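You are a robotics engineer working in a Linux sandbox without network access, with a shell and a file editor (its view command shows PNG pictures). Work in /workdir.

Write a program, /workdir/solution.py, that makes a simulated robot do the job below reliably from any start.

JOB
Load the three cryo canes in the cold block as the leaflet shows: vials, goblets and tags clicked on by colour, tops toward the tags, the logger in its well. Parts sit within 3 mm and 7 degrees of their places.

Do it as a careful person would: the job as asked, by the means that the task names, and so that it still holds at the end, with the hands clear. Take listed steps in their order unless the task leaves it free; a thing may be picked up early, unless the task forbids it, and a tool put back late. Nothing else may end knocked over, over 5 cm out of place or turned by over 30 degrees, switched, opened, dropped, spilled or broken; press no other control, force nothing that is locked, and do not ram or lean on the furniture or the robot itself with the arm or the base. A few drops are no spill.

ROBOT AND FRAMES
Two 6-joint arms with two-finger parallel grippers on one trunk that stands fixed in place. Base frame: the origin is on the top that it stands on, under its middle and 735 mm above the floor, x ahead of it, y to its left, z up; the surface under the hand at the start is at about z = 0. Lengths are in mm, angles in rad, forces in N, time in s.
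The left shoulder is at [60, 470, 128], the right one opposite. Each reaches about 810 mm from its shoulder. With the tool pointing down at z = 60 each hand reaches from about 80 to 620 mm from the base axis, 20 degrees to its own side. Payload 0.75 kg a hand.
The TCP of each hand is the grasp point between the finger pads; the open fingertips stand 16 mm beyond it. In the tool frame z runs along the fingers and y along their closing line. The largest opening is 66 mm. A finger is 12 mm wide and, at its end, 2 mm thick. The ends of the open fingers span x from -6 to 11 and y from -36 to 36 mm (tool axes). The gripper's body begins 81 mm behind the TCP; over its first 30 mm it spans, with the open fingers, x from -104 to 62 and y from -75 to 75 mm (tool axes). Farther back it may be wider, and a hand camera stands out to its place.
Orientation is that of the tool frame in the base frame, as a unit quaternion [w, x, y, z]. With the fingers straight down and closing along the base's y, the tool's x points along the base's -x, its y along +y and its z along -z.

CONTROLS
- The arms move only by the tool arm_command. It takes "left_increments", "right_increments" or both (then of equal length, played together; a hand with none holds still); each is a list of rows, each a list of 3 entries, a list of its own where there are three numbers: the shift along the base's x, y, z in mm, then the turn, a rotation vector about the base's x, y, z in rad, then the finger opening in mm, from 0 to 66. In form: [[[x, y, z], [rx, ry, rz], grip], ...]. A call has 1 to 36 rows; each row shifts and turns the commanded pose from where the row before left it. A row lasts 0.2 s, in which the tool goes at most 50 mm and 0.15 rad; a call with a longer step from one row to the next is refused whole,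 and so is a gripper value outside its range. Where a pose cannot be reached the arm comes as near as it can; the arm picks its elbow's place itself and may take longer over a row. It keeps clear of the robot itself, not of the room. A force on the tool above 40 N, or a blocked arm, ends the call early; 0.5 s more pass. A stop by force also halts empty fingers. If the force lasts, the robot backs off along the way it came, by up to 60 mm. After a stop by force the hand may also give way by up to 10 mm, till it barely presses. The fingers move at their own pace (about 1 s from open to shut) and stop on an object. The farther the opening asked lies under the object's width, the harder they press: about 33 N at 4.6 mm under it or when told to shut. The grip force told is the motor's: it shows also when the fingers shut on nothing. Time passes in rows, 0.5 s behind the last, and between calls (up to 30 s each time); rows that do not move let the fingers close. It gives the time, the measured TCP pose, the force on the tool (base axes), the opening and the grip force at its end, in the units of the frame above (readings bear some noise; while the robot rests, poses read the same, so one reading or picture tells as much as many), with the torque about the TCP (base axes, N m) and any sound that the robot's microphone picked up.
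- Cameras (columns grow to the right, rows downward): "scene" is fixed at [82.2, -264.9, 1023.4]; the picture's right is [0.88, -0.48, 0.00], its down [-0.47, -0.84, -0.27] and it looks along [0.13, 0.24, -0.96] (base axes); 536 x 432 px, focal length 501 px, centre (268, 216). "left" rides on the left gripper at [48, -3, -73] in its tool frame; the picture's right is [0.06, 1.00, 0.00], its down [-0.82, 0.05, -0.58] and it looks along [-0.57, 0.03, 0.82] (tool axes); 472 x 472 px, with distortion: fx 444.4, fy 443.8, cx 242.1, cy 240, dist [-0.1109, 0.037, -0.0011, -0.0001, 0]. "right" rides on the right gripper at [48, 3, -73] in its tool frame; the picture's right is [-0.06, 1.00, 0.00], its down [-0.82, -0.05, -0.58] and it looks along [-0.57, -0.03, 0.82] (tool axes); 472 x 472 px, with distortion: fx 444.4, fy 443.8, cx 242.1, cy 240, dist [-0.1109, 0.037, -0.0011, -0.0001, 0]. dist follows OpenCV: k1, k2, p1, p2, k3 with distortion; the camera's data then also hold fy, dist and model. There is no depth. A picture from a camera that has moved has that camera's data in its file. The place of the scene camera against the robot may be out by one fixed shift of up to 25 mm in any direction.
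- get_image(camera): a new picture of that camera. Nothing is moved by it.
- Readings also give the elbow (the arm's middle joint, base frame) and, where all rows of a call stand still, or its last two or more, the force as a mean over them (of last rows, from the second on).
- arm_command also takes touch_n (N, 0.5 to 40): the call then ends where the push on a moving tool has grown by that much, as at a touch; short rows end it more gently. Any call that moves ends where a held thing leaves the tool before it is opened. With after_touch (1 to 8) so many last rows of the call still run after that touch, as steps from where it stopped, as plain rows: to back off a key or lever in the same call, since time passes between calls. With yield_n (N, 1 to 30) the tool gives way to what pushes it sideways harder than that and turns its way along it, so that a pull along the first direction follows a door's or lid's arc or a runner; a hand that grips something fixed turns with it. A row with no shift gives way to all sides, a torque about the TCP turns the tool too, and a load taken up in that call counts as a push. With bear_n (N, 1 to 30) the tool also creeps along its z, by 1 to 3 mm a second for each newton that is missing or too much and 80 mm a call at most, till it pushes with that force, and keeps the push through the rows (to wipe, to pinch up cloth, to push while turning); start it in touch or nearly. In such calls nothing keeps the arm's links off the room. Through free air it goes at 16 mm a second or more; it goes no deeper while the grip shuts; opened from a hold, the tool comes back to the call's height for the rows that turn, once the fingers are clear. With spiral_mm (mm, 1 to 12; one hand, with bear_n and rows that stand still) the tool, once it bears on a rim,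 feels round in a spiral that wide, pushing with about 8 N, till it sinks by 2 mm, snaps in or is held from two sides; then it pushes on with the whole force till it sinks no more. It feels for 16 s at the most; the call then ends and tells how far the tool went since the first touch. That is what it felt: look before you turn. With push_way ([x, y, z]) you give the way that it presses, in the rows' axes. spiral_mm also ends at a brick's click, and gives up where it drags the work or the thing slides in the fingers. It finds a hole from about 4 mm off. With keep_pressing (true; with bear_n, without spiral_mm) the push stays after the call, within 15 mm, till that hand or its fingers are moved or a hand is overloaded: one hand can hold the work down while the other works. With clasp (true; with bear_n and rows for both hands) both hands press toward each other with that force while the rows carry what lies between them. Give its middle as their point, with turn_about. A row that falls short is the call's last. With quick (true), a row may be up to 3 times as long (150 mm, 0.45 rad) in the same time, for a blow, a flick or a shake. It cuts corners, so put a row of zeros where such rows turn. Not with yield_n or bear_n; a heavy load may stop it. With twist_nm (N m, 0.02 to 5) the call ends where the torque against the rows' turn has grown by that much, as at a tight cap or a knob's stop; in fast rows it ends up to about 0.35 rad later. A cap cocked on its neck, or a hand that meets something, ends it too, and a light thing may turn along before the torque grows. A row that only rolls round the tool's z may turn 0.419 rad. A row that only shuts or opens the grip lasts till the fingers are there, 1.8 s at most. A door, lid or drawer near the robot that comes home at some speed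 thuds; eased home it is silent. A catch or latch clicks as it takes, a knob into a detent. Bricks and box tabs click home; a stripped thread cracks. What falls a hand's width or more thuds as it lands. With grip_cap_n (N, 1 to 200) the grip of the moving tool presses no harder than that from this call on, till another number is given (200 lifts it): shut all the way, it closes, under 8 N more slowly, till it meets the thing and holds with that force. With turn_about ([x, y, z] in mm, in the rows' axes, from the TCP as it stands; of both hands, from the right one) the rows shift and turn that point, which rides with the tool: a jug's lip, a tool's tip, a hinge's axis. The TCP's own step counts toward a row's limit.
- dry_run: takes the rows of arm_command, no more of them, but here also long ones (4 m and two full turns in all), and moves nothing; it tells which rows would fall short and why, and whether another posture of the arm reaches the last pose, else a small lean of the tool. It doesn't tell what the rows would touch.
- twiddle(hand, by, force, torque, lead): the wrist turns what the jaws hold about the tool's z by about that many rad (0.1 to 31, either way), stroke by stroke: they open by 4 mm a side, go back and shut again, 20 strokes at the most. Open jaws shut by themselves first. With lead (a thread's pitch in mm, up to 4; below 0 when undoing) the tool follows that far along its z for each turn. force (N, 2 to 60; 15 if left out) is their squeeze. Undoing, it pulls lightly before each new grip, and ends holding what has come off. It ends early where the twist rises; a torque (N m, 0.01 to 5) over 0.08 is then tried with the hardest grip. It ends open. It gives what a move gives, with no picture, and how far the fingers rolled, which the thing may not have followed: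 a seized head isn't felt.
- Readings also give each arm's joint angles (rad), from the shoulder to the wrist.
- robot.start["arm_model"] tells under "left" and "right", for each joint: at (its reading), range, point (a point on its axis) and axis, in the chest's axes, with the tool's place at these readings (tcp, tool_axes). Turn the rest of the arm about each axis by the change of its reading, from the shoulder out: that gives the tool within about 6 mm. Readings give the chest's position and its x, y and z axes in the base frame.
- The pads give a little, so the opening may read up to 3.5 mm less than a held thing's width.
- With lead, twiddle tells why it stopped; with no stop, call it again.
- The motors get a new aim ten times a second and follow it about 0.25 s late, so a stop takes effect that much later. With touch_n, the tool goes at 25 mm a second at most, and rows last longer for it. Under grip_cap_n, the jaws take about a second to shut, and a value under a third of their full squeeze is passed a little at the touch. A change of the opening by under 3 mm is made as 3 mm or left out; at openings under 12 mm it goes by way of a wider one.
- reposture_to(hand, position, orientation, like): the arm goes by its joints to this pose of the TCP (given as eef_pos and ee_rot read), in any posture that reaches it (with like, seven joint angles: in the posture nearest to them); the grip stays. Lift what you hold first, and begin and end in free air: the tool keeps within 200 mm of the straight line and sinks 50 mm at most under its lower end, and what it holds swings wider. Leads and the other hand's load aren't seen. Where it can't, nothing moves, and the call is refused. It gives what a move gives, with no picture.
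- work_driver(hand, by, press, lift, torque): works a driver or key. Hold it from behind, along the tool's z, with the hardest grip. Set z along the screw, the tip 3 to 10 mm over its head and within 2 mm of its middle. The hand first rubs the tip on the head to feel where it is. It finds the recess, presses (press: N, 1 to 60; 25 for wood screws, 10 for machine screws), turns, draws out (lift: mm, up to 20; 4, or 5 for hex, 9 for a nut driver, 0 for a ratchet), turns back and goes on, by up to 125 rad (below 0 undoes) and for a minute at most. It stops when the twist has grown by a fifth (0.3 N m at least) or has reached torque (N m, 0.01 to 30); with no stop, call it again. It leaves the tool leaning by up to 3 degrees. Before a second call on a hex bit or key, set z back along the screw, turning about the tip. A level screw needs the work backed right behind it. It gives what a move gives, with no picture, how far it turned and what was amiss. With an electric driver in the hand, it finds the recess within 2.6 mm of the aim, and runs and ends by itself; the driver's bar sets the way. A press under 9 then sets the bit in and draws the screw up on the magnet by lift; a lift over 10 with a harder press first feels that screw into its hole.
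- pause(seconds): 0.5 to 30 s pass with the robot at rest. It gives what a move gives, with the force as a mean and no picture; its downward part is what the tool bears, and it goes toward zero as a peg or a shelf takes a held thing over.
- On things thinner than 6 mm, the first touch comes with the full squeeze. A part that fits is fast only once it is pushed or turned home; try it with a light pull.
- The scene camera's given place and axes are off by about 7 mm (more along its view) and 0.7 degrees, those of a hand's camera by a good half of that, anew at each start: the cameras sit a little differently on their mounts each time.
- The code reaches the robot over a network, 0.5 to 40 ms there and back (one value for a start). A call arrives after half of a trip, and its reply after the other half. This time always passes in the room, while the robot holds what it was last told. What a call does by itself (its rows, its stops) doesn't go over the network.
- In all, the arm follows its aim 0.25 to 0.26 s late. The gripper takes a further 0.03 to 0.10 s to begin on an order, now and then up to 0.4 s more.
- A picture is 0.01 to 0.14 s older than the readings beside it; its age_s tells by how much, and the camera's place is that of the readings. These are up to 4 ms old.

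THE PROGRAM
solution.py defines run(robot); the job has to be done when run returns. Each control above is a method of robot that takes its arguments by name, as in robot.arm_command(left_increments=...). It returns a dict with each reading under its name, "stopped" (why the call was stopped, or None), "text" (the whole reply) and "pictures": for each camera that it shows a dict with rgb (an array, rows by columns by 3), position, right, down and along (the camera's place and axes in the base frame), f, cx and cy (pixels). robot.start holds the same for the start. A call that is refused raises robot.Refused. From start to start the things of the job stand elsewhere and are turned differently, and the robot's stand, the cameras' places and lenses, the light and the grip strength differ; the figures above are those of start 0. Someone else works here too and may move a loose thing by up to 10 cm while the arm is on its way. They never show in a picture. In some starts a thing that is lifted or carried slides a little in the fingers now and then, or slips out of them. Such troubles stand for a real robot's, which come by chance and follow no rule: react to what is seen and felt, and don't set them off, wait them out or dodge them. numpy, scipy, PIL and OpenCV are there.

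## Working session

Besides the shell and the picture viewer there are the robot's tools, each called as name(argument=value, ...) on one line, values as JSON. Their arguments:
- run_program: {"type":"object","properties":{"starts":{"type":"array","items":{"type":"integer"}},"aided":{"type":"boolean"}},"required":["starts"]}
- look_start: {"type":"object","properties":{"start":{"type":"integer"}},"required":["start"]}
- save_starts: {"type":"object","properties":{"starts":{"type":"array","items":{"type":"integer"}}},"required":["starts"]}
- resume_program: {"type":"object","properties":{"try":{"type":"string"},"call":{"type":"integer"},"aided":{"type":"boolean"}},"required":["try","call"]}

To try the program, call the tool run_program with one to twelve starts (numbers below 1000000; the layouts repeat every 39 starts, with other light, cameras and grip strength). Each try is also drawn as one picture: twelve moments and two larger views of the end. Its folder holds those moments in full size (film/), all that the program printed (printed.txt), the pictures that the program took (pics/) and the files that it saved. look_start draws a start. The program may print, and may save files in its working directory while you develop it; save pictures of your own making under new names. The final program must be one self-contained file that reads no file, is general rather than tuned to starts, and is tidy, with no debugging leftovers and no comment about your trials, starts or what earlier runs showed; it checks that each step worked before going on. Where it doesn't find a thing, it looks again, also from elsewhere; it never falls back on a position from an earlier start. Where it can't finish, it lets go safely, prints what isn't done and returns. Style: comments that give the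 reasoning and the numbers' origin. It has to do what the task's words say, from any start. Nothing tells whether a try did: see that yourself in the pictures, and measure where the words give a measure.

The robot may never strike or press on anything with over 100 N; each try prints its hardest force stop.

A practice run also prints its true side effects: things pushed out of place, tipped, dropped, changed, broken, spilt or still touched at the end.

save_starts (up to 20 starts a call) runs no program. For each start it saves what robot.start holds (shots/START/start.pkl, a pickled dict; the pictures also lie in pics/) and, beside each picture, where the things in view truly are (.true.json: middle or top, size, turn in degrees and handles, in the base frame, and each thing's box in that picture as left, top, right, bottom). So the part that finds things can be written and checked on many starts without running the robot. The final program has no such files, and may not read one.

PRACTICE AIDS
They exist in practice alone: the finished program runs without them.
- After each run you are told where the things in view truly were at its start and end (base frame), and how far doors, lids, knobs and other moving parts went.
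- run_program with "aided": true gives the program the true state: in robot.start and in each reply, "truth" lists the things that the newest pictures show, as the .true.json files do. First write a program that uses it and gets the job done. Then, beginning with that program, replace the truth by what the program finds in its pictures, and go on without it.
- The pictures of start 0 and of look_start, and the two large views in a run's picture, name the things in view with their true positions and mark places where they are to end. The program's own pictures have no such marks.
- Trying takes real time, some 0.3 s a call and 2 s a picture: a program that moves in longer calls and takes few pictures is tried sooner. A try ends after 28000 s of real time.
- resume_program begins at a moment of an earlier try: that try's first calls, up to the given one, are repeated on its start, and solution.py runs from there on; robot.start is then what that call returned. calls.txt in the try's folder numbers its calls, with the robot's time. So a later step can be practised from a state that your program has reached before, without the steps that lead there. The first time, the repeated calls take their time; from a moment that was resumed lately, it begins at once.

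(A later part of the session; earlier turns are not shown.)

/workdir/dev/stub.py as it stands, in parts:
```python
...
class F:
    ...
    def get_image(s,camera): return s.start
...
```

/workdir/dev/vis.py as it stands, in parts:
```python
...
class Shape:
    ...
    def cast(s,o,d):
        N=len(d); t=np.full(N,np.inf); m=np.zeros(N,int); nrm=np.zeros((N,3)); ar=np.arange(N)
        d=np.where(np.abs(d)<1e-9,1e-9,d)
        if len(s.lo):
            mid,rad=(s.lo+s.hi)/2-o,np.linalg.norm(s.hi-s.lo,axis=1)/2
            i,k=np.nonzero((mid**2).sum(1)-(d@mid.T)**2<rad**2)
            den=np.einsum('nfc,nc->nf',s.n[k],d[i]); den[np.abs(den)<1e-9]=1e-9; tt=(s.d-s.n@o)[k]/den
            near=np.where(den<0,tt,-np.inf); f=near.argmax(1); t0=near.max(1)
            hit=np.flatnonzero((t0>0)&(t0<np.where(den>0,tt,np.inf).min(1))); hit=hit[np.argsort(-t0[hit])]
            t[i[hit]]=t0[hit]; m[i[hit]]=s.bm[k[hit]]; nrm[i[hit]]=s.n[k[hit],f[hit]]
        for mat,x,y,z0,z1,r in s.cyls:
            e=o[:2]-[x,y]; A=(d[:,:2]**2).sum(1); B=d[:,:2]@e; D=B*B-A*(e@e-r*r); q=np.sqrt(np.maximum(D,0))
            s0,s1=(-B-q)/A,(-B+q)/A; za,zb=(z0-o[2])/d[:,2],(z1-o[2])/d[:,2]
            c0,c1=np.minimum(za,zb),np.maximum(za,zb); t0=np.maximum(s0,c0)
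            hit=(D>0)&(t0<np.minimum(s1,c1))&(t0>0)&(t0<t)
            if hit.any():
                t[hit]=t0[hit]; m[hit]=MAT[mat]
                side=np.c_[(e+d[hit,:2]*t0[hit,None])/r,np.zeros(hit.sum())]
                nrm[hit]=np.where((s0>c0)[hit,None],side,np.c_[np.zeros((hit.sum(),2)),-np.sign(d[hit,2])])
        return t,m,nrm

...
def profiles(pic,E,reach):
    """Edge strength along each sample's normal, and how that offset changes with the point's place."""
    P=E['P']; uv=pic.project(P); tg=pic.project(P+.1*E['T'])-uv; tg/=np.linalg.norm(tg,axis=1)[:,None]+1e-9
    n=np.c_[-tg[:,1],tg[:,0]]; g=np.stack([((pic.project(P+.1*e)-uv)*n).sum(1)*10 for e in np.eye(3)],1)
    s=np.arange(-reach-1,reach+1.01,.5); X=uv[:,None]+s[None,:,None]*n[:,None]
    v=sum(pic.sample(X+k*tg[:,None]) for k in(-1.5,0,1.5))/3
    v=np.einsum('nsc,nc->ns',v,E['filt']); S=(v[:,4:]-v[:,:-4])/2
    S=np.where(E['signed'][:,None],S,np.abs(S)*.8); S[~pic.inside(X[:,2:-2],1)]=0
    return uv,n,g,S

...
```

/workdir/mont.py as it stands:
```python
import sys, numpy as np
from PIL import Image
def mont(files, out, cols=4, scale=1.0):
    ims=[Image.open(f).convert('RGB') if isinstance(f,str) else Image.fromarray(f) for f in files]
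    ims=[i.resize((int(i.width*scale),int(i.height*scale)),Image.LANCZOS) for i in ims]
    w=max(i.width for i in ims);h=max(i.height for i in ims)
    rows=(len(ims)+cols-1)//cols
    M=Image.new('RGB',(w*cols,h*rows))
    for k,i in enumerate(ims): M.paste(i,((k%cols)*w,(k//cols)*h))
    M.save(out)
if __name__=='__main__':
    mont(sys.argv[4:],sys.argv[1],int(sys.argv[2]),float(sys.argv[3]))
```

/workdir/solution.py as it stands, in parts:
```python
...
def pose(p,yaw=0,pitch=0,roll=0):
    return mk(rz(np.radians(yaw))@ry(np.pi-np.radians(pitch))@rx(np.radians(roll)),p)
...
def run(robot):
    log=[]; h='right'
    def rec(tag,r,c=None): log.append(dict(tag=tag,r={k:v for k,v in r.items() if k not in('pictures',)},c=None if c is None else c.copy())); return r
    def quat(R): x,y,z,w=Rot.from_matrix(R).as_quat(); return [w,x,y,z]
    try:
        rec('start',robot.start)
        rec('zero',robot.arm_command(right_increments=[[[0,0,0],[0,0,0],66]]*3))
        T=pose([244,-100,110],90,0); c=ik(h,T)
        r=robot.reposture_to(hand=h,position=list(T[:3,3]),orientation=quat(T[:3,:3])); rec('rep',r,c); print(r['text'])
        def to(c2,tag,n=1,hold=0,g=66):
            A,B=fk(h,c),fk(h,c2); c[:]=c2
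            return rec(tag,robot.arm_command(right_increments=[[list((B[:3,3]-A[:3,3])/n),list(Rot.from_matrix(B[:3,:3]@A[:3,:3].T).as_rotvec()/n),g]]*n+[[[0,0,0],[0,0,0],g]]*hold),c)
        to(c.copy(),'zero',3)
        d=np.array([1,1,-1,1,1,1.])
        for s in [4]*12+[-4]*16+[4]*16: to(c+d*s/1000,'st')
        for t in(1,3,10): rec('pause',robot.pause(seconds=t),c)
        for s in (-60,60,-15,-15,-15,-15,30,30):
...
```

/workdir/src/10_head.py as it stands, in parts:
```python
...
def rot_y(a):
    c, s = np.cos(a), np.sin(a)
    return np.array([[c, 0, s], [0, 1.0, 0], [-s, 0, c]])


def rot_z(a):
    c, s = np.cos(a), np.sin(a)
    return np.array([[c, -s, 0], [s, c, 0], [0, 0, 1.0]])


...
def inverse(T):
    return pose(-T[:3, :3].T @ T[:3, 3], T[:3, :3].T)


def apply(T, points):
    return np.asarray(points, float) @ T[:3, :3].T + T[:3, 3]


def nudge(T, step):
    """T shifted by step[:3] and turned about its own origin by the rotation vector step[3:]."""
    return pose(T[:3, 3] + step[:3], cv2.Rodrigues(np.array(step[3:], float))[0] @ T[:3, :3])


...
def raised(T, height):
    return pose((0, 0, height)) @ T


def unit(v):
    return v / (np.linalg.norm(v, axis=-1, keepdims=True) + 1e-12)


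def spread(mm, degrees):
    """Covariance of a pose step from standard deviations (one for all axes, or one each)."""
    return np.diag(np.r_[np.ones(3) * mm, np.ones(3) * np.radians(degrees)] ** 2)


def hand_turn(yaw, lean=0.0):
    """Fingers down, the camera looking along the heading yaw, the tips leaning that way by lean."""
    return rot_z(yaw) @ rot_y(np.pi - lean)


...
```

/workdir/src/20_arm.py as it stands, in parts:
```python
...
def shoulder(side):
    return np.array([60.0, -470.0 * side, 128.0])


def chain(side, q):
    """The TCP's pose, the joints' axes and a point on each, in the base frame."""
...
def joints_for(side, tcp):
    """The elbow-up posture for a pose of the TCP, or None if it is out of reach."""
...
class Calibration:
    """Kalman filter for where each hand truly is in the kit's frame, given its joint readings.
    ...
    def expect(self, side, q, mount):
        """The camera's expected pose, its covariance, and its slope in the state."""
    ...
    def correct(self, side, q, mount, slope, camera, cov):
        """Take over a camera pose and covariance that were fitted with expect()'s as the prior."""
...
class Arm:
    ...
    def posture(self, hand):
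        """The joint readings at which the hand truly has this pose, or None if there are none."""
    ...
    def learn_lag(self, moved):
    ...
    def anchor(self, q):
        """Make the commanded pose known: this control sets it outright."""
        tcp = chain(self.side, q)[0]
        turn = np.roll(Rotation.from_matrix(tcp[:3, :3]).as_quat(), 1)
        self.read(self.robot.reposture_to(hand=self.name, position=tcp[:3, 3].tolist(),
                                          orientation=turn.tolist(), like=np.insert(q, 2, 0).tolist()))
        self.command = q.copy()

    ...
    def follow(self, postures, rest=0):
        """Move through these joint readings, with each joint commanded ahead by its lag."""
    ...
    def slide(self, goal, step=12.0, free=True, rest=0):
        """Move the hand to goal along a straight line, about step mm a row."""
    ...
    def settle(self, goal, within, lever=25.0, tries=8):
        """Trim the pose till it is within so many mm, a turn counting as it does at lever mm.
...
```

```bash
cd /workdir; cat > src/30_model.py <<'E'

# ---------------------------------------------------------------- shapes of things

# Typical colour of each material, lit from above and from the side. Only the direction of the step
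# between two of them is used, to tell which way an edge in a picture should run.
PALETTE = {
    'table': ((185, 185, 182), (185, 185, 182)), 'mat': ((112, 130, 138), (70, 85, 92)),
    'steel': ((160, 163, 168), (90, 98, 108)), 'hole': ((70, 72, 80), (70, 72, 80)),
    'white': ((205, 205, 202), (140, 140, 138)), 'paper': ((185, 185, 182), (185, 185, 182)),
    'red cane': ((190, 75, 68), (120, 25, 22)), 'red': ((175, 35, 30), (150, 28, 24)),
    'blue cane': ((80, 125, 190), (22, 50, 125)), 'blue': ((30, 70, 160), (24, 55, 135)),
    'green cane': ((80, 165, 110), (20, 90, 45)), 'green': ((30, 125, 55), (22, 100, 42)),
    'tube': ((190, 192, 190), (175, 178, 176)), 'pink': ((200, 150, 160), (185, 135, 145)),
    'black': ((35, 35, 36), (22, 22, 22)), 'yellow': ((160, 135, 30), (150, 125, 25))}
MATERIAL = {name: i for i, name in enumerate(PALETTE)}
SHADES = np.array(list(PALETTE.values()), float)
HUES = ('red', 'blue', 'green', 'yellow')
HUE_OF = np.array([HUES.index(name.split()[0]) if name.split()[0] in HUES else -1 for name in PALETTE])


def box(material, xs, ys, zs, top_xs=None, top_ys=None):
    """A box by its corners; a smaller top makes a chamfer."""
    corners = []
    for (x0, x1), (y0, y1), z in ((sorted(xs), sorted(ys), zs[0]),
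                                  (sorted(top_xs or xs), sorted(top_ys or ys), zs[1])):
        corners += [[x0, y0, z], [x1, y0, z], [x1, y1, z], [x0, y1, z]]
    return MATERIAL[material], corners


def rod(material, radius, z0, z1, x=0.0, y=0.0):
    return MATERIAL[material], x, y, z0, z1, radius


class Shape:
    """Boxes and rods (along z), with samples of their edges and the means to cast rays on them."""
    BOX_EDGES = [(i + a, (i + 1) % 4 + a) for i in range(4) for a in (0, 4)] + [(i, i + 4) for i in range(4)]

    def __init__(self, boxes=(), rods=()):
        self.rods = list(rods)
        self.materials = np.array([material for material, _ in boxes], int)
        corners = np.array([corners for _, corners in boxes], float).reshape(-1, 8, 3)
        sides = unit(np.cross(corners[:, [1, 2, 3, 0]] - corners[:, :4], corners[:, 4:] - corners[:, :4]))
        self.normals = np.concatenate([sides, np.tile([[0, 0, -1.0], [0, 0, 1]], (len(corners), 1, 1))], 1)
        self.offsets = (self.normals * corners[:, [0, 1, 2, 3, 0, 4]]).sum(2)
        self.low, self.high = corners.min(1), corners.max(1)
        edges = []
        for a, b in ((c[i], c[j]) for c in corners for i, j in self.BOX_EDGES):
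            length = np.linalg.norm(b - a)
            if length > 2.4:
                edges.append(self.line(a, b, 2.5 if length < 40 else 5.0))
        for _, x, y, z0, z1, radius in self.rods:
            a = np.linspace(0, 2 * np.pi, int(max(12, 4 * radius)), endpoint=False)
            cos, sin, one = np.cos(a), np.sin(a), np.ones(len(a))
            edges += [np.c_[x + radius * cos, y + radius * sin, z * one, -sin, cos, 0 * one, radius * one]
                      for z in (z0, z1)]
        self.fixed_edges = np.concatenate(edges)
        self.bounds = np.array([self.fixed_edges[:, :3].min(0), self.fixed_edges[:, :3].max(0)])

    @staticmethod
    def line(a, b, step):
        """Rows of: point, direction, length of the whole edge."""
        length = np.linalg.norm(b - a)
        count = int(np.ceil(length / step))
        along = (np.arange(count)[:, None] + 0.5) / count
        return np.c_[a + along * (b - a), np.tile(np.r_[(b - a) / length, length], (count, 1))]

    def edges(self, eye):
        edges = [self.fixed_edges]
        for _, x, y, z0, z1, radius in self.rods:
            toward = np.arctan2(eye[1] - y, eye[0] - x)
            aside = np.arccos(min(radius / np.hypot(eye[0] - x, eye[1] - y), 1))
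            for a in (toward - aside, toward + aside):
                foot = np.array([x + radius * np.cos(a), y + radius * np.sin(a), z0])
                edges.append(self.line(foot, foot + [0, 0, z1 - z0], 1.6))
        return np.concatenate(edges)

    def cast(self, eye, rays):
        """Distance, material and normal of each ray's first hit."""
        depth = np.full(len(rays), np.inf)
        material, normal = np.zeros(len(rays), int), np.zeros((len(rays), 3))
        rays = np.where(np.abs(rays) < 1e-9, 1e-9, rays)
        if len(self.low):
            middles = (self.low + self.high) / 2 - eye
            radii = np.linalg.norm(self.high - self.low, axis=1) / 2
            ray, which = np.nonzero((middles ** 2).sum(1) - (rays @ middles.T) ** 2 < radii ** 2)
            facing = np.einsum('nfc,nc->nf', self.normals[which], rays[ray])
            facing[np.abs(facing) < 1e-9] = 1e-9
            planes = (self.offsets - self.normals @ eye)[which] / facing
            entries = np.where(facing < 0, planes, -np.inf)
            face, entry = entries.argmax(1), entries.max(1)
            hit = np.flatnonzero((entry > 0) & (entry < np.where(facing > 0, planes, np.inf).min(1)))
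            hit = hit[np.argsort(-entry[hit])]  # the nearest is written last
            depth[ray[hit]] = entry[hit]
            material[ray[hit]] = self.materials[which[hit]]
            normal[ray[hit]] = self.normals[which[hit], face[hit]]
        for made_of, x, y, z0, z1, radius in self.rods:
            start = eye[:2] - [x, y]
            a, b = (rays[:, :2] ** 2).sum(1), rays[:, :2] @ start
            root = np.sqrt(np.maximum(b * b - a * (start @ start - radius ** 2), 0))
            ends = np.sort(np.array([[z0], [z1]]) / rays[:, 2] - eye[2] / rays[:, 2], axis=0)
            entry = np.maximum((-b - root) / a, ends[0])
            hit = (entry < np.minimum((root - b) / a, ends[1])) & (entry > 0) & (entry < depth)
            on_side = (entry > ends[0])[hit, None]
            depth[hit], material[hit] = entry[hit], made_of
            normal[hit, :2] = (start + rays[hit, :2] * entry[hit, None]) / radius * on_side
            normal[hit, 2:] = -np.sign(rays[hit, 2:]) * ~on_side
        return depth, material, normal

    def distance(self, points):
        """Distance of each point from the shape, below zero inside; chamfers are left out."""
        nearest = np.full(len(points), np.inf)
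        if len(self.low):
            out = np.maximum(self.low - points[:, None], points[:, None] - self.high)
            nearest = (np.linalg.norm(np.maximum(out, 0), axis=2) + np.minimum(out.max(2), 0)).min(1)
        for _, x, y, z0, z1, radius in self.rods:
            out = np.c_[np.hypot(points[:, 0] - x, points[:, 1] - y) - radius,
                        np.maximum(z0 - points[:, 2], points[:, 2] - z1)]
            nearest = np.minimum(nearest, np.linalg.norm(np.maximum(out, 0), axis=1) + np.minimum(out.max(1), 0))
        return nearest


class Body:
    def __init__(self, shape, at=None):
        self.shape = shape
        self.pose = np.eye(4) if at is None else at.copy()


# ---------------------------------------------------------------- the kit

MAT_TOP, BLOCK_TOP = 8.0, 30.0
LANES = {'red': 205.0, 'blue': 241.0, 'green': 277.0}  # x of each lane's middle
LANE_Y = 20.0
WELL = (308.0, -105.0)
RACK = {'red': -225.0, 'blue': -265.0, 'green': -185.0}  # y at which the canes come, on two rails
RACK_X, RAIL_TOP = 325.0, 16.0
# A cane's frame: x toward its stud, z up from its underside.
STRIP, STUD_X, STUD_TOP = 1.5, 136.0, 9.5
VIAL_SEATS = (98.0, 45.0, -8.0, -61.0, -114.0)
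GOBLET_SEATS = (60.0, -68.0)
VIAL_PRONGS, GOBLET_PRONGS, PRONG_TOP = 17.5, 40.0, 11.5
TUBE_RADIUS = 6.5


def kit_shape():
    # The mat's and the block's edges are rounded, so they show a millimetre inside their sizes.
    boxes = [box('mat', (170.8, 479), (-359.3, 398.7), (0, MAT_TOP)),
             box('steel', (183.9, 322.1), (-139, 179), (MAT_TOP, BLOCK_TOP))]
    for colour, x in LANES.items():
        rim = (BLOCK_TOP - 0.01, BLOCK_TOP + 2.8)
        for s in (-1, 1):
            end = LANE_Y + s * 145.9
            boxes += [box('steel', (x + s * 8.9, x + s * 12.25), (LANE_Y - 147.3, LANE_Y + 147.3), rim,
                          top_xs=(x + s * 10.35, x + s * 12.25)),
                      box('steel', (x - 12.25, x + 12.25), (end, end + s * 3.3), rim,
                          top_ys=(end + s * 1.4, end + s * 3.3))]
        boxes.append(box(colour, (x - 11, x + 11), (170.7, 178.7), (BLOCK_TOP, BLOCK_TOP + 0.5)))
    boxes += [box('white', (x - 4.9, x + 4.9), (-284.7, -165.3), (MAT_TOP, RAIL_TOP)) for x in (235, 415)]
    # Chocks for ten vials and two goblets.
    for a, b in itertools.product((-1, 1), repeat=2):
        chock = (MAT_TOP, MAT_TOP + 6.7)
        for x, y in itertools.product(range(230, 399, 42), (235, 315)):
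            boxes.append(box('white', (x + b * 7, x + b * 9.7), (y + a * 15.1, y + a * 20.9), chock))
        for x in (257, 397):
            boxes.append(box('white', (x + a * 37.1, x + a * 42.9), (-315 + b * 7, -315 + b * 9.7), chock))
    top = BLOCK_TOP + 11.5
    return Shape(boxes, [rod('steel', 12.7, BLOCK_TOP, top, *WELL), rod('hole', 10, top - 0.1, top + 0.01, *WELL)])


def cane_shape(colour):
    material = colour + ' cane'
    seats, prongs, stop = ((GOBLET_SEATS, GOBLET_PRONGS, 60.4) if colour == 'green'
                           else (VIAL_SEATS, VIAL_PRONGS, 24.75))
    boxes = [box(material, (-145, 145), (-8.55, 8.55), (0, STRIP))]
    for x, a in itertools.product(seats, (-1, 1)):
        xs = (x + a * prongs - 2.9, x + a * prongs + 2.9)
        for b in (-1, 1):
            boxes += [box(material, xs, (b * 6.8, b * 8.55), (STRIP - 0.01, 10.35)),
                      box(material, xs, (b * 6.8, b * 8.55), (10.35, PRONG_TOP), top_ys=(b * 7.7, b * 8.55))]
        boxes.append(box(material, (x + a * stop, x + a * (stop + 1.7)), (-5.15, 5.15), (STRIP - 0.01, 5.75),
                         top_xs=(x + a * (stop + 1.1), x + a * (stop + 1.7))))
    return Shape(boxes, [rod(material, 2.87, STRIP, STUD_TOP, STUD_X)])


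def round_shape(kind, colour):
    """Vials, goblets, tags and the logger: z runs along the axis from the middle toward the top."""
    return Shape(rods={
        'vial': [rod(colour, 6.5, 12.5, 23.5), rod('tube', 6.25, -9, 12.5), rod('pink', 6.25, -20, -9),
                 rod('tube', 6.25, -23.5, -20)],
        'goblet': [rod(colour, 6.5, -59, 49), rod('tube', 5.3, 49, 59)],
        'tag': [rod(colour, 8, -7, 7), rod('white', 5, 7, 7.1)],
        'logger': [rod('steel', 9, -23, -11), rod('black', 9, -11, 7), rod('yellow', 9, 7, 13),
                   rod('black', 9, 13, 23)]}[kind])


KIT = Body(kit_shape())
# The leaflet is a card that leans back by 30 degrees behind the mat; taken here as a solid wedge.
LEAFLET = Body(Shape([box('paper', (0, 150), (-195, 230), (0, 312))]), pose((496, 0, 0), rot_y(np.radians(29))))


class Part(Body):
    def __init__(self, kind, colour, at):
        super().__init__(PART_SHAPES[kind, colour], at)
        self.kind, self.colour = kind, colour

    def __str__(self):
        return self.kind if self.kind == 'logger' else f'{self.colour} {self.kind}'


STOCK = {**{('cane', colour): 1 for colour in LANES}, ('vial', 'red'): 5, ('vial', 'blue'): 5,
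         ('goblet', 'green'): 2, **{('tag', colour): 1 for colour in LANES}, ('logger', 'yellow'): 1}
PART_SHAPES = {(kind, colour): cane_shape(colour) if kind == 'cane' else round_shape(kind, colour)
               for kind, colour in STOCK}

E
cat > src/40_see.py <<'E'

# ---------------------------------------------------------------- matching shapes to pictures

class Picture:
    def __init__(self, data):
        self.height, self.width = data['rgb'].shape[:2]
        self.focal = np.array([data['f'], data.get('fy', data['f'])], float)
        self.centre = np.array([data['cx'], data['cy']]) - 0.5
        self.distortion = np.array(data.get('dist', np.zeros(5)), float)
        u, _, vt = np.linalg.svd(np.stack([data['right'], data['down'], data['along']], 1))
        self.pose = pose(data['position'], u @ vt)
        self.image = cv2.GaussianBlur(data['rgb'].astype(np.float32), (0, 0), 0.7)
        self.hidden = np.zeros((self.height, self.width), bool)

    def hide_robot(self):
        """Leave out the robot: it is nearly black, and reaches in from the picture's border."""
        level = self.image.max(2)
        dark = (level < 0.26 * np.percentile(level, 92)).astype(np.uint8)
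        _, labels, stats, _ = cv2.connectedComponentsWithStats(
            cv2.morphologyEx(dark, cv2.MORPH_OPEN, np.ones((5, 5), np.uint8)))
        robot = stats[:, cv2.CC_STAT_AREA] > 4000
        robot[0] = False
        self.hidden = cv2.dilate(robot[labels].astype(np.uint8), np.ones((9, 9), np.uint8)) > 0

    def project(self, points):
        local = (np.asarray(points, float) - self.pose[:3, 3]) @ self.pose[:3, :3]
        xy = np.clip(local[..., :2] / np.maximum(local[..., 2:], 1e-3), -1.3, 1.3)
        x, y = xy[..., 0], xy[..., 1]
        k1, k2, p1, p2, k3 = self.distortion
        r2 = x * x + y * y
        scale = 1 + r2 * (k1 + r2 * (k2 + r2 * k3))
        return np.stack([x * scale + 2 * p1 * x * y + p2 * (r2 + 2 * x * x),
                         y * scale + p1 * (r2 + 2 * y * y) + 2 * p2 * x * y], -1) * self.focal + self.centre

    def rays(self, pixels):
        matrix = np.r_[np.c_[np.diag(self.focal), self.centre], [[0, 0, 1]]]
        xy = cv2.undistortPoints(np.asarray(pixels, float).reshape(-1, 1, 2), matrix, self.distortion)[:, 0]
        return unit(np.c_[xy, np.ones(len(xy))] @ self.pose[:3, :3].T)

    def on_level(self, pixels, z):
        rays = self.rays(pixels)
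        return self.pose[:3, 3] + rays * (z - self.pose[2, 3]) / np.minimum(rays[:, 2:], -1e-3)

    def at(self, layer, pixels):
        """The layer's values at the nearest pixels."""
        return layer[np.clip(np.rint(pixels[..., 1]), 0, self.height - 1).astype(int),
                     np.clip(np.rint(pixels[..., 0]), 0, self.width - 1).astype(int)]

    def shows(self, pixels, margin=3):
        inside = ((pixels > margin) & (pixels < np.array([self.width, self.height]) - 1 - margin)).all(-1)
        return inside & ~self.at(self.hidden, pixels)

    def sample(self, pixels):
        pixels = pixels.astype(np.float32)
        return cv2.remap(self.image, pixels[..., 0], pixels[..., 1], cv2.INTER_LINEAR,
                         borderMode=cv2.BORDER_REPLICATE)


def cast(eye, rays, bodies):
    """Distance, material, normal and body (-1: the table) of what each ray meets first."""
    depth = eye[2] / np.maximum(-rays[:, 2], 1e-6)
    material, normal = np.full(len(rays), MATERIAL['table']), np.tile([0, 0, 1.0], (len(rays), 1))
    owner = np.full(len(rays), -1)
    for index, body in enumerate(bodies):
        middle = apply(body.pose, body.shape.bounds.mean(0)) - eye
        reach = np.linalg.norm(np.diff(body.shape.bounds, axis=0)) / 2
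        near = np.flatnonzero(middle @ middle - (rays @ middle) ** 2 < reach ** 2)
        if len(near):
            far, made_of, facing = body.shape.cast(apply(inverse(body.pose), eye), rays[near] @ body.pose[:3, :3])
            first = far < depth[near]
            near = near[first]
            depth[near], material[near], owner[near] = far[first], made_of[first], index
            normal[near] = facing[first] @ body.pose[:3, :3].T
    return depth, material, normal, owner


class Outline:
    """Points on the model's visible edges, with the step in colour expected across each."""

    def __init__(self, points, tangents, owners, steps, signed):
        self.points, self.tangents, self.owners, self.steps, self.signed = points, tangents, owners, steps, signed

    @classmethod
    def of(cls, picture, bodies, used, shortest):
        eye, rows = picture.pose[:3, 3], []
        for body in used:
            edges = body.shape.edges(apply(inverse(body.pose), eye))
            edges = edges[edges[:, 6] >= shortest]
            rows.append(np.c_[apply(body.pose, edges[:, :3]), edges[:, 3:6] @ body.pose[:3, :3].T,
                              np.full(len(edges), bodies.index(body))])
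        rows = np.concatenate(rows)
        rows = rows[picture.shows(picture.project(rows[:, :3])) & ((rows[:, :3] - eye) @ picture.pose[:3, 2] > 20)]
        if not len(rows):
            return None
        points, tangents, owners = rows[:, :3], rows[:, 3:6], rows[:, 6].astype(int)
        pixels, distance = picture.project(points), np.linalg.norm(points - eye, axis=1)
        along = picture.project(points + 0.1 * tangents) - pixels
        across = unit(along)[:, ::-1] * [-1, 1]
        rays = picture.rays(np.r_[pixels - 0.6 * across, pixels, pixels + 0.6 * across])
        depth, material, normal, owner = (a.reshape(3, len(points), *a.shape[1:]) for a in cast(eye, rays, bodies))
        shade = SHADES[material, (normal[..., 2] < 0.9).astype(int)]
        step = shade[2] - shade[0]
        light = step.mean(1, keepdims=True)
        # Between two materials the hue is trusted more than the brightness, which shadows upset.
        coloured = np.linalg.norm(step - light, axis=1) > 25
        same = material[0] == material[2]
        steps = unit(np.where((coloured & ~same)[:, None], step - 0.9 * light, step))
        signed = same | coloured | (np.abs(light[:, 0]) > 60)
        keep = ((depth[1] > distance - 0.5) & (np.linalg.norm(step, axis=1) > 20)
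                & ((owner[0] == owners) | (owner[2] == owners))
                & (np.linalg.norm(along, axis=1) > 0.04 * picture.focal[0] / distance))
        return cls(points[keep], tangents[keep], owners[keep], steps[keep], signed[keep]) if keep.any() else None

    def probe(self, picture, reach):
        """Edges in the picture within reach pixels across each point.

        Returns the pixels that a point moves across its edge per mm along each axis, and the
        offsets and strengths (0 to 1) of the picture's edges, in steps of half a pixel.
        """
        pixels = picture.project(self.points)
        along = unit(picture.project(self.points + 0.1 * self.tangents) - pixels)
        across = along[:, ::-1] * [-1, 1]
        slopes = np.stack([((picture.project(self.points + 0.1 * axis) - pixels) * across).sum(1) * 10
                           for axis in np.eye(3)], 1)
        line = pixels[:, None] + np.arange(-reach - 1, reach + 1.01, 0.5)[None, :, None] * across[:, None]
        colours = sum(picture.sample(line + aside * along[:, None]) for aside in (-1.5, 0, 1.5)) / 3
        values = np.einsum('nsc,nc->ns', colours, self.steps)
        rise = (values[:, 4:] - values[:, :-4]) / 2
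        rise = np.where(self.signed[:, None], rise, 0.8 * np.abs(rise)) * picture.shows(line[:, 2:-2], 1)
        before, here, after = rise[:, :-2], rise[:, 1:-1], rise[:, 2:]
        fine = np.clip(0.5 * (before - after) / np.minimum(before - 2 * here + after, -1e-6), -0.5, 0.5)
        offsets = (np.arange(1, rise.shape[1] - 1) + fine) / 2 - reach
        peak = (here >= before) & (here > after) & (here > 2)
        return slopes, offsets, peak * np.abs(here) / (np.abs(here) + 6)


RANDOM = np.random.default_rng(0)


def best_shift(J, strengths, reach, so_far, boldness):
    """Annealed sampling for the step, in standard deviations, that lays most edges on edges."""
    some = RANDOM.permutation(len(J))[:500]
    J, strengths = J[some], strengths[some]
    row_starts = np.arange(len(J)) * strengths.shape[1]
    gains, axes = np.linalg.eigh(J.T @ J / len(J))
    best = np.zeros((1, len(so_far)))
    for stage, pixels in enumerate(np.geomspace(reach / 2, 0.8, 9)):
        blur = max(1.0, pixels / 3)
        merit = gaussian_filter1d(maximum_filter1d(strengths, int(2 * blur) * 2 + 1, axis=1), 2 * blur, axis=1)
        merit -= 0.5 * merit.mean(1, keepdims=True)
        merit[:, [0, -1]] = 0
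        scatter = np.minimum(boldness * (0.5 if stage else 1.2), pixels / np.sqrt(np.maximum(gains, 1e-9)))
        count = 2500 if stage < 2 and reach > 20 else 600
        trials = np.r_[best, best[RANDOM.integers(len(best), size=count)]
                       + RANDOM.standard_normal((count, len(so_far))) * scatter @ axes.T]
        columns = np.clip(np.rint((trials @ J.T + reach) * 2 - 1), 0, merit.shape[1] - 1).astype(np.int32)
        scores = merit.ravel()[columns + row_starts].mean(1) - 0.002 * ((trials + so_far) ** 2).sum(1)
        best = trials[np.argsort(-scores)[:40 if stage < 5 else 10]]
    return best[0]


class Match:
    """Moves the camera and bodies in doubts (thing: covariance) till the model's edges fit the picture's.

    score is the share of edge points that found an edge, cov each moved thing's new covariance.
    """

    def __init__(self, picture, bodies, used, doubts, outline=None):
        self.score, self.count, self.cov, self.scores = 0.0, 0, dict(doubts), {}
        movers = list(doubts)
        starts = [thing.pose.copy() for thing in movers]
        root = np.linalg.cholesky(block_diag(*doubts.values()) + 1e-12 * np.eye(6 * len(movers)))
        outline = outline or (lambda shortest: Outline.of(picture, bodies, used, shortest))

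        def sensitivity(edges, slopes):
            return np.hstack([np.c_[slopes, np.cross(edges.points - thing.pose[:3, 3], slopes)]
                              * (-1 if thing is picture else (edges.owners == bodies.index(thing))[:, None])
                              for thing in movers]) @ root

        edges = outline(0)
        if edges is None:
            return
        # Search as widely as the doubts call for; wide searches go by the long edges only.
        unsure = np.median(np.linalg.norm(sensitivity(edges, edges.probe(picture, 1)[0]), axis=1))
        reaches = [r for r, least in ((70, 11), (30, 5), (14, 0)) if unsure >= least] + [5, 3]
        total = np.zeros(len(root))
        for stage, reach in enumerate(reaches):
            if stage or reach > 30:
                edges = (reach > 30 and outline(18)) or outline(0)
                if edges is None:
                    return
            slopes, offsets, strengths = edges.probe(picture, reach)
            J, each = sensitivity(edges, slopes), np.arange(len(slopes))
            step = best_shift(J, strengths, reach, total, 0.4 if stage else 1.0) if reach > 10 else 0 * total
            for width in (2.0, 1.5, 1.0, 1.0, 0.7, 0.7)[2 if reach < 4 else 0:]:
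                misses = offsets - (J @ step)[:, None]
                pick = each, (strengths * np.exp(-0.5 * (misses / (1.5 * width)) ** 2)).argmax(1)
                weights = 0.5 * strengths[pick] / (1 + (misses[pick] / width) ** 2) ** 2
                information = J.T @ (J * weights[:, None]) + np.eye(len(total))
                step = np.linalg.solve(information, J.T @ (weights * offsets[pick]) - total)
            total += step
            for thing, start, shift in zip(movers, starts, (root @ total).reshape(-1, 6)):
                thing.pose = nudge(start, shift)
        found = (strengths[pick] > 0) & (np.abs(offsets[pick] - J @ step) < 1.3)
        self.score, self.count, self.edges, self.found = found.mean(), found.sum(), edges, found
        self.scores = {bodies[i]: found[edges.owners == i].mean() for i in set(edges.owners) if i >= 0}
        cov = root @ np.linalg.inv(information) @ root.T
        self.cov = {thing: cov[6 * k:6 * k + 6, 6 * k:6 * k + 6] for k, thing in enumerate(movers)}


def find_mount(picture, tcp, opening):
    """The camera's pose on the hand, from the outline of the open fingers in its picture.

    The given place is some mm off. The fingers' edges were measured in the hand cameras' pictures.
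    """
    lines = []
    for s in (-1, 1):
        near, far = np.array([4.9, s * opening / 2, 0]), np.array([-4.93, s * opening / 2, 0])
        outer = near + [0, s * 2.12, 0]
        for a, b in ((outer + 30 * np.array([0.201, s * 0.429, -1]), outer), (near, far),
                     (far, far + 45 * np.array([-0.365, s * 0.101, -1]))):
            line = Shape.line(a + 0.08 * (b - a), b - 0.08 * (b - a), np.linalg.norm(b - a) / 22)
            lines.append(np.c_[line[:, :3], s * line[:, 3:6]])
    lines = np.concatenate(lines)

    def outline(_):
        seen = lines[picture.shows(picture.project(lines[:, :3]))]
        return Outline(seen[:, :3], seen[:, 3:], np.full(len(seen), -1), unit(np.ones((len(seen), 3))),
                       np.ones(len(seen), bool))

    given, tries = inverse(tcp @ TIP) @ picture.pose, []
    for _ in range(4):
        picture.pose = given.copy()
        tries.append((Match(picture, [], [], {picture: spread(4, 0.4)}, outline).score, picture.pose))
    return max(tries, key=lambda t: t[0])


def racked_canes():
    return [Part('cane', colour, pose((RACK_X, y, RAIL_TOP))) for colour, y in RACK.items()]


def find_kit(picture):
    """Score and pose of the kit in the frame of the picture's given pose.

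    The three canes on their rails are long stripes of red, blue and green. A view from above is
    searched for these at every turn, and the best places are tried with the edges of the whole kit.
    """
    cell, origin = 4.0, np.array([-200.0, -900.0])
    xs, ys = np.meshgrid(origin[0] + cell * np.arange(275), origin[1] + cell * np.arange(450), indexing='ij')
    pixels = picture.project(np.stack([xs, ys, np.full(xs.shape, RAIL_TOP + 3)], -1))
    logs = np.log(picture.sample(pixels) + 15) * picture.shows(pixels)[..., None]
    layers = {colour: np.clip(logs[..., c] - np.delete(logs, c, -1).max(-1), 0, 0.3).astype(np.float32)
              for colour, c in (('red', 0), ('green', 1), ('blue', 2))}
    middle = np.array([RACK_X, RACK['red'], 0])
    offsets = cell * np.stack(np.meshgrid(*[np.arange(-48, 49)] * 2, indexing='ij'), -1)
    places = []
    for yaw in np.radians(np.arange(-180, 180, 3)):
        local = offsets @ rot_z(yaw)[:2, :2]
        score = 0
        for colour, layer in layers.items():
            aside = np.abs(local[..., 1] + middle[1] - RACK[colour])
            stripe = (np.abs(local[..., 0]) < 145) & (aside < 10)
            around = (np.abs(local[..., 0]) < 175) & (aside < 28) & ~stripe
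            kernel = (stripe / stripe.sum() - around / around.sum()).astype(np.float32)
            score = score + np.sqrt(np.maximum(cv2.filter2D(layer, -1, kernel), 0))
        place = origin + cell * np.array(np.unravel_index(score.argmax(), score.shape))
        places.append((score.max(), pose(np.r_[place, 0], rot_z(yaw)) @ pose(-middle)))
    given, bodies, tries = picture.pose, [KIT, LEAFLET] + racked_canes(), []
    for _, kit in sorted(places, key=lambda p: -p[0])[:4]:
        picture.pose = inverse(kit) @ given
        # The kit lies flat on the table; what is in doubt is its place and turn, seen from the camera.
        swing = np.r_[np.cross([0, 0, 1], picture.pose[:3, 3] - middle), 0, 0, 1] * np.radians(2)
        doubt = spread(12, 0.6) + np.outer(swing, swing)
        score = Match(picture, bodies, [KIT] + bodies[2:], {picture: doubt}).score
        found = given @ inverse(picture.pose)
        level = pose(np.r_[apply(found, middle)[:2], 0], rot_z(np.arctan2(found[1, 0], found[0, 0])))
        tries.append((score, level @ pose(-middle)))
    return max(tries, key=lambda t: t[0])

E
cat > build.sh <<'E'
#!/bin/sh
# usage: build.sh [extra dev files]  -> lib.py (library only) and solution.py
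cd /workdir; cat src/*.py > lib.py; cat lib.py "$@" > solution.py
E
chmod +x build.sh; ./build.sh; cat > dev/t8.py <<'E'
import sys,pickle,time,json; sys.path[:0]=['/workdir']
from lib import *
np.set_printoptions(precision=2,suppress=True,linewidth=170)
from mont import mont
for s in range(0,39):
    d=pickle.load(open(f'shots/{s}/start.pkl','rb')); t=time.time(); out=[]
    for h in SIDES:
        tcp=pose(d[h+'_eef_pos'],Rotation.from_quat(np.roll(d[h+'_ee_rot'],-1)).as_matrix())
        p=Picture(d['pictures'][h]); g=inverse(tcp@TIP)@p.pose; sc,M=find_mount(p,tcp,d[h+'_opening']); out+=[round(sc,2),gap(M,g)[:3]]
    t1=time.time(); p=Picture(d['pictures']['scene']); p.hide_robot(); sc,K=find_kit(p)
    tr=json.load(open(f'shots/{s}/pics/000_scene.true.json'))['things']; dy=[x['centre'][1]+225 for x in tr if x['name']=='red cane']
    print(s,*out,'|',round(sc,2),apply(K,[325,0,0])[:2]-[325,0],np.degrees(np.arctan2(K[1,0],K[0,0])).round(1),dy,round(t1-t,1),round(time.time()-t1,1))
E
export OMP_NUM_THREADS=1 OPENBLAS_NUM_THREADS=1; python3 dev/t8.py
```

```text
0 1.0 [-8.66  2.49  4.57] 0.99 [ 1.65  2.84 -1.09] | 0.68 [  -6.77 -103.99] -0.4 [-100.0] 0.3 4.5
1 1.0 [ 4.8   3.01 -2.22] 1.0 [-2.73 -0.81 -1.22] | 0.91 [ -0.43 -13.37] 0.5 [0.0] 0.3 4.1
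2 1.0 [-3.68 -1.74  3.93] 0.98 [ 2.   -4.57  0.61] | 0.71 [  -8.66 -114.37] -0.3 [-100.0] 0.3 4.5
3 0.97 [ 7.14  2.89 -3.78] 0.99 [ 3.04  0.21 -6.11] | 0.89 [3.86 1.58] 0.6 [0.0] 0.3 4.7
4 1.0 [ 5.05  1.2  -5.35] 0.98 [-3.33 -0.06  0.43] | 0.75 [-7.79 12.03] 0.6 [0.0] 0.3 4.2
5 1.0 [11.54  0.34 -9.16] 1.0 [ 1.79  2.49 -2.8 ] | 0.88 [  3.4  -10.23] 0.1 [0.0] 0.3 4.0
6 1.0 [-2.13 -1.32 -2.61] 0.99 [ 0.68  1.09 -3.28] | 0.91 [ 8.26 -6.27] -0.5 [0.0] 0.3 4.2
7 1.0 [ 1.21  0.8  -0.01] 1.0 [ 0.96 -0.26 -1.54] | 0.9 [  -8.03 -106.86] -0.8 [-100.0] 0.3 4.7
8 1.0 [-3.05 -0.87  6.83] 0.99 [ 0.94 -0.27 -4.08] | 0.88 [ -7.02 -90.19] 1.0 [-100.0] 0.3 4.6
9 1.0 [3.19 1.02 0.72] 1.0 [-1.79  4.17  0.9 ] | 0.82 [-3.22  4.67] 0.2 [0.0] 0.3 4.5
10 1.0 [ 0.67 -3.5   0.49] 0.99 [-2.74  1.27  5.1 ] | 0.85 [ -1.93 -83.32] -0.4 [-100.0] 0.3 4.6
11 0.99 [-1.02  3.31 12.06] 0.96 [ 3.83  3.2  -7.13] | 0.87 [-3.16 -8.37] -0.2 [0.0] 0.3 4.1
12 1.0 [ 5.58 -4.44 -3.38] 1.0 [-0.91  3.12  2.15] | 0.91 [  16.53 -192.6 ] -0.4 [-200.0] 0.3 4.3
13 1.0 [ 1.04 -2.42 -3.5 ] 1.0 [-2.75 -2.14  0.03] | 0.77 [  -1.86 -104.04] -0.1 [-100.0] 0.3 4.4
14 1.0 [ 4.4   1.32 -8.51] 1.0 [-1.21  3.46  3.29] | 0.78 [  -5.95 -105.  ] -0.0 [-100.0] 0.3 4.9
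15 0.99 [ 0.52 -6.08 -0.21] 0.99 [-3.51 -1.09  0.58] | 0.75 [  -4.94 -112.87] -0.5 [-100.0] 0.3 4.4
16 1.0 [ 2.44 -1.01 -2.74] 0.98 [-4.06 -0.84  5.78] | 0.92 [-3.43 59.51] 0.2 [50.0] 0.3 4.5
17 1.0 [-3.05 -0.56  0.16] 0.97 [-3.35 -2.1   3.28] | 0.89 [18.49 43.36] 0.1 [50.0] 0.3 4.5
18 1.0 [-2.84 -4.03  3.  ] 0.99 [-0.45  0.11 -0.74] | 0.86 [-19.48   9.54] -0.2 [0.0] 0.3 4.1
19 1.0 [-1.89  1.91  0.58] 0.99 [ 7.11 -1.93 -9.26] | 0.9 [  -6.51 -122.91] -0.7 [-100.0] 0.3 4.7
20 1.0 [1.76 0.32 2.39] 0.99 [-0.98 -1.88 -1.05] | 0.76 [-11.46 -79.89] -0.2 [-100.0] 0.3 4.4
21 0.95 [-1.13  0.08  7.98] 0.98 [-3.61 -0.27 -0.35] | 0.84 [ 6.11 24.28] -0.4 [50.0] 0.3 4.3
22 1.0 [-4.66 -2.39  0.96] 0.97 [-6.99  3.4   1.81] | 0.85 [ 3.66 50.92] 0.3 [50.0] 0.3 4.5
23 0.99 [ 6.59 -1.4  -9.53] 0.99 [ 3.02 -3.66 -7.37] | 0.91 [-10.87 -43.89] -0.1 [-50.0] 0.3 4.6
24 1.0 [ 3.56 -1.5  -1.92] 1.0 [-3.6  -1.43  2.1 ] | 0.79 [-6.87  6.42] 0.2 [0.0] 0.3 4.3
25 1.0 [-1.34 -2.07  1.55] 0.99 [ 1.63  2.44 -2.2 ] | 0.87 [-5.09  1.36] 0.5 [0.0] 0.3 4.5
26 1.0 [-1.4  -2.88  3.52] 0.97 [  6.45   3.33 -11.  ] | 0.91 [-0.8   4.66] 0.2 [0.0] 0.3 4.7
27 1.0 [-0.3   2.14 -0.01] 0.98 [-3.41 -2.46  0.92] | 0.8 [  -3.65 -211.34] -0.0 [-200.0] 0.3 4.4
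28 1.0 [ 5.08  1.56 -3.93] 0.98 [-7.28 -1.78  5.9 ] | 0.85 [ 7.84 44.29] -0.4 [50.0] 0.3 4.3
29 1.0 [ 5.12 -1.65 -6.21] 0.99 [-4.71  3.15  2.31] | 0.81 [ 3.5  -0.25] -0.3 [0.0] 0.3 4.3
30 0.98 [0.5  1.96 1.27] 0.97 [ 2.65 -0.55  0.98] | 0.86 [-7.41 14.5 ] 0.2 [0.0] 0.3 4.2
31 1.0 [ 2.95  1.01 -4.1 ] 1.0 [-5.44 -3.99  4.79] | 0.79 [-7.2  -0.48] -0.1 [0.0] 0.3 4.5
32 1.0 [-0.47 -0.05 -0.06] 0.99 [-1.26 -3.18 -1.26] | 0.76 [ 7.75 11.29] 0.3 [0.0] 0.3 5.0
33 1.0 [-0.44 -2.93 -1.88] 1.0 [-5.14  1.02  6.56] | 0.85 [  6.84 -89.5 ] 0.6 [-100.0] 0.3 4.8
34 1.0 [-0.62 -1.58  2.8 ] 0.94 [ 4.3  -3.57  2.13] | 0.89 [-11.42  28.12] 0.8 [0.0] 0.3 4.3
35 1.0 [-2.46 -3.43  0.03] 1.0 [-0.02  2.76  5.39] | 0.84 [-9.5  14.73] 0.3 [0.0] 0.3 4.3
36 1.0 [ 0.42 -0.8   3.16] 0.99 [-1.63 -1.9   0.68] | 0.87 [5.44 6.22] 0.2 [0.0] 0.3 4.2
37 1.0 [ 1.59 -1.89  0.85] 0.87 [-4.87 -2.    1.3 ] | 0.84 [-6.04 -1.03] -0.3 [0.0] 0.3 4.1
38 1.0 [0.63 6.97 2.18] 1.0 [1.41 2.1  6.05] | 0.84 [ 0.54 -4.87] 0.1 [0.0] 0.3 4.3
```

```bash
cd /workdir; df -h /workdir | tail -1; ls runs/008_start1 runs/008_start1/pics | head -30; cat > src/60_room.py <<'E'

# ---------------------------------------------------------------- room for the hand

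def finger_points(opening):
    """Points on the fingers, which are wedges: the slopes are those of their edges in the pictures."""
    back = np.array([0, 2, 4, 7, 10, 13, 17, 22, 28, 36, 46, 58, 72, 88.0])[:, None, None]
    xs = -5 - 0.365 * back + np.linspace(0, 1, 5)[:, None] * (10 + 0.565 * back)
    ys = np.minimum(opening / 2 + np.array([0, 0.5, 1]) * (2.2 + 0.43 * back), 75)
    one = np.stack(np.broadcast_arrays(xs, ys, -back), -1).reshape(-1, 3)
    return np.r_[one, one * [1, -1, 1]]


# The gripper's body as the task gives it, kept as wide up to the wrist, and the camera on it.
BODY_POINTS = np.array([*itertools.product(np.linspace(-108, 59, 9), np.linspace(-75, 75, 8), (-97, -127, -160)),
                        *itertools.product((-50, 50), (-50, 50), (-200, -250)),
                        *itertools.product((30, 64), (-22, 0, 22), (-76, -97))], float)


def clearance(points, bodies, enough=30.0):
    """The least distance of the points from the table and the bodies, up to enough."""
    least = min(points[:, 2].min(), enough)
    for body in bodies:
        local = apply(inverse(body.pose), points)
        near = ((local > body.shape.bounds[0] - least) & (local < body.shape.bounds[1] + least)).all(1)
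        if near.any():
            least = min(least, body.shape.distance(local[near]).min())
        if least < 0:
            break
    return least


def comfortable(q):
    return q is not None and (q > PLAN_LOWEST).all() and (q < PLAN_HIGHEST).all()

E
cat > dev/survey.py <<'E'

class Job:
    def __init__(self, robot):
        self.robot = robot
        self.arms = [Arm(robot, name) for name in SIDES]
        self.parts = racked_canes()
        for arm in self.arms:
            arm.mount = find_mount(Picture(robot.start['pictures'][arm.name]), chain(arm.side, arm.q)[0], arm.opening)[1]
        for arm in self.arms:
            arm.anchor(joints_for(arm.side, pose((300, -470 * arm.side, 230), hand_turn(0))))
        scene = Picture(robot.get_image(camera='scene')['pictures']['scene']); scene.hide_robot()
        score, kit = find_kit(scene); print('kit', score, kit[:3, 3])
        self.calibration = Calibration(inverse(kit), spread((14, 14, 2), (0.15, 0.15, 0.7)))
        for arm in self.arms: arm.calibration = self.calibration

    def bodies(self): return [KIT, LEAFLET] + self.parts

    def look(self, arm):
        picture = Picture(self.robot.get_image(camera=arm.name)['pictures'][arm.name]); picture.hide_robot()
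        expected, doubt, slope = self.calibration.expect(arm.side, arm.q, arm.mount)
        for _ in range(3):
            picture.pose = expected.copy()
            match = Match(picture, self.bodies(), [KIT] + self.parts, {picture: doubt})
            if match.score > .55:
                self.calibration.correct(arm.side, arm.q, arm.mount, slope, picture.pose, match.cov[picture]); break
        print(arm.name, arm.hand()[:3, 3], round(match.score, 2), match.count, gap(picture.pose, expected) * [1, 1, 1, 57, 57, 57], np.sqrt(np.diag(doubt)) * [1, 1, 1, 57, 57, 57])
        LOG.append(dict(kind='look', name=arm.name, pose=picture.pose, score=match.score, q=arm.q, mount=arm.mount, cov=match.cov[picture]))

    def travel(self, arm, goal):
        q = arm.posture(goal); start = arm.hand()
        n = int(max(np.linalg.norm(gap(goal, start)[:3]) / 40, np.abs(q - arm.q).max() / .12)) + 1
        path = []
        for k in range(1, n + 1):
            h = arm.hand(arm.q + (q - arm.q) * k / n); h[2, 3] = start[2, 3] + (goal[2, 3] - start[2, 3]) * k / n
            p = arm.posture(h); path.append(arm.q + (q - arm.q) * k / n if p is None else p)
        moved = arm.follow(path); LOG.append(dict(kind='lag', name=arm.name, q=arm.q, c=arm.command, moved=moved)); arm.learn_lag(moved)
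        print('   arrive', gap(arm.hand(), goal)[:3], 1000 * (arm.q - q))

    def view(self, arm, point, distance):
        root = apply(self.calibration.base, shoulder(arm.side))
        yaw = np.arctan2(point[1] - root[1], point[0] - root[0])
        for lean in (-25, -15, 0, 15, 30):
            hand = pose(turn=hand_turn(yaw, np.radians(lean))); cam = hand @ arm.mount
            hand[:3, 3] = point - cam[:3, 3] - distance * cam[:3, 2]
            if comfortable(arm.posture(hand)) and clearance(apply(hand, np.r_[finger_points(66), BODY_POINTS]), self.bodies()) > 25:
                self.travel(arm, hand); self.look(arm); return True

def work(robot):
    job = Job(robot); left, right = job.arms
    for arm, pts in ((right, [(300, -170), (400, -290), (400, -420), (230, -420), (400, -80)]), (left, [(270, 130), (420, 100), (430, 250), (400, 400), (220, 400), (200, 260)])):
        for p in pts: job.view(arm, np.array([*p, 10.]), 300)
        root = apply(job.calibration.base, shoulder(arm.side))
        for p, yaw in (((241, -80, 75), 90), ((325, -225, 60), 0), ((300, -105, 80), 60)) if arm is right else (((241, 120, 75), -90), ((314, 250, 50), -90), ((300, 300, 50), 30)):
            goal = pose(p, hand_turn(np.radians(yaw)))
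            if comfortable(arm.posture(goal)):
                job.travel(arm, raised(goal, 50)); arm.slide(goal); job.look(arm)
                for lever in (25, 145):
                    goal = raised(goal, -6); arm.slide(goal); e0 = gap(arm.hand(), goal)[:3]; n = len(LOG)
                    print('   settle', e0, round(arm.settle(goal, .6 if lever < 50 else 1, lever), 2), len(LOG) - n)
                job.look(arm); arm.slide(raised(goal, 60))
        job.travel(arm, job.calibration.base @ pose((300, -470 * arm.side, 214), hand_turn(0)))
        print(arm.lag_terms.T); print(job.calibration.state[job.calibration.rows(arm.side)].reshape(7, 6) * np.array([[1, 1, 1, 57, 57, 57]] * 2 + [[1000] * 6] * 3 + [[1, 1, 1, 57, 57, 57]] * 2))
E
cat > dev/wrap.py <<'E'

import pickle, time, traceback
np.set_printoptions(precision=2, suppress=True, linewidth=170)
LOG = []
class Recorder:
    def __init__(s, robot): s.robot = robot; s.start = robot.start; s.Refused = robot.Refused; s.n = 0
    def __getattr__(s, name):
        def call(**k):
            r = getattr(s.robot, name)(**k); s.n += 1
            e = {a: b for a, b in r.items() if a != 'pictures'}
            LOG.append(dict(kind='call', name=name, args=k, r=e, n=s.n, pics={c: {a: b for a, b in p.items() if a != 'rgb'} for c, p in (r.get('pictures') or {}).items()}))
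            return r
        return call
_work = work if 'work' in globals() else run
def run(robot):
    t = time.time(); c = time.process_time()
    try: _work(Recorder(robot))
    except Exception: traceback.print_exc(file=__import__('sys').stdout); raise
    finally:
        pickle.dump(LOG, open('log.pkl', 'wb')); print('real', round(time.time() - t), 'cpu', round(time.process_time() - c), 'at', time.strftime('%H:%M:%S'))
E
./build.sh dev/survey.py dev/wrap.py; python3 -c "import solution"
```

```text
/dev/vda        252G  1.7G   80G   3% /
runs/008_start1:
calls.txt
film
film.png
log.pkl
pics
printed.txt
solution.py

runs/008_start1/pics:
000_left.json
000_left.png
000_right.json
000_right.png
000_scene.json
000_scene.png
113_right.json
113_right.png
115_right.json
115_right.png
118_right.json
118_right.png
120_right.json
120_right.png
123_right.json
123_right.png
135_right.json
135_right.png
148_right.json
148_right.png
```

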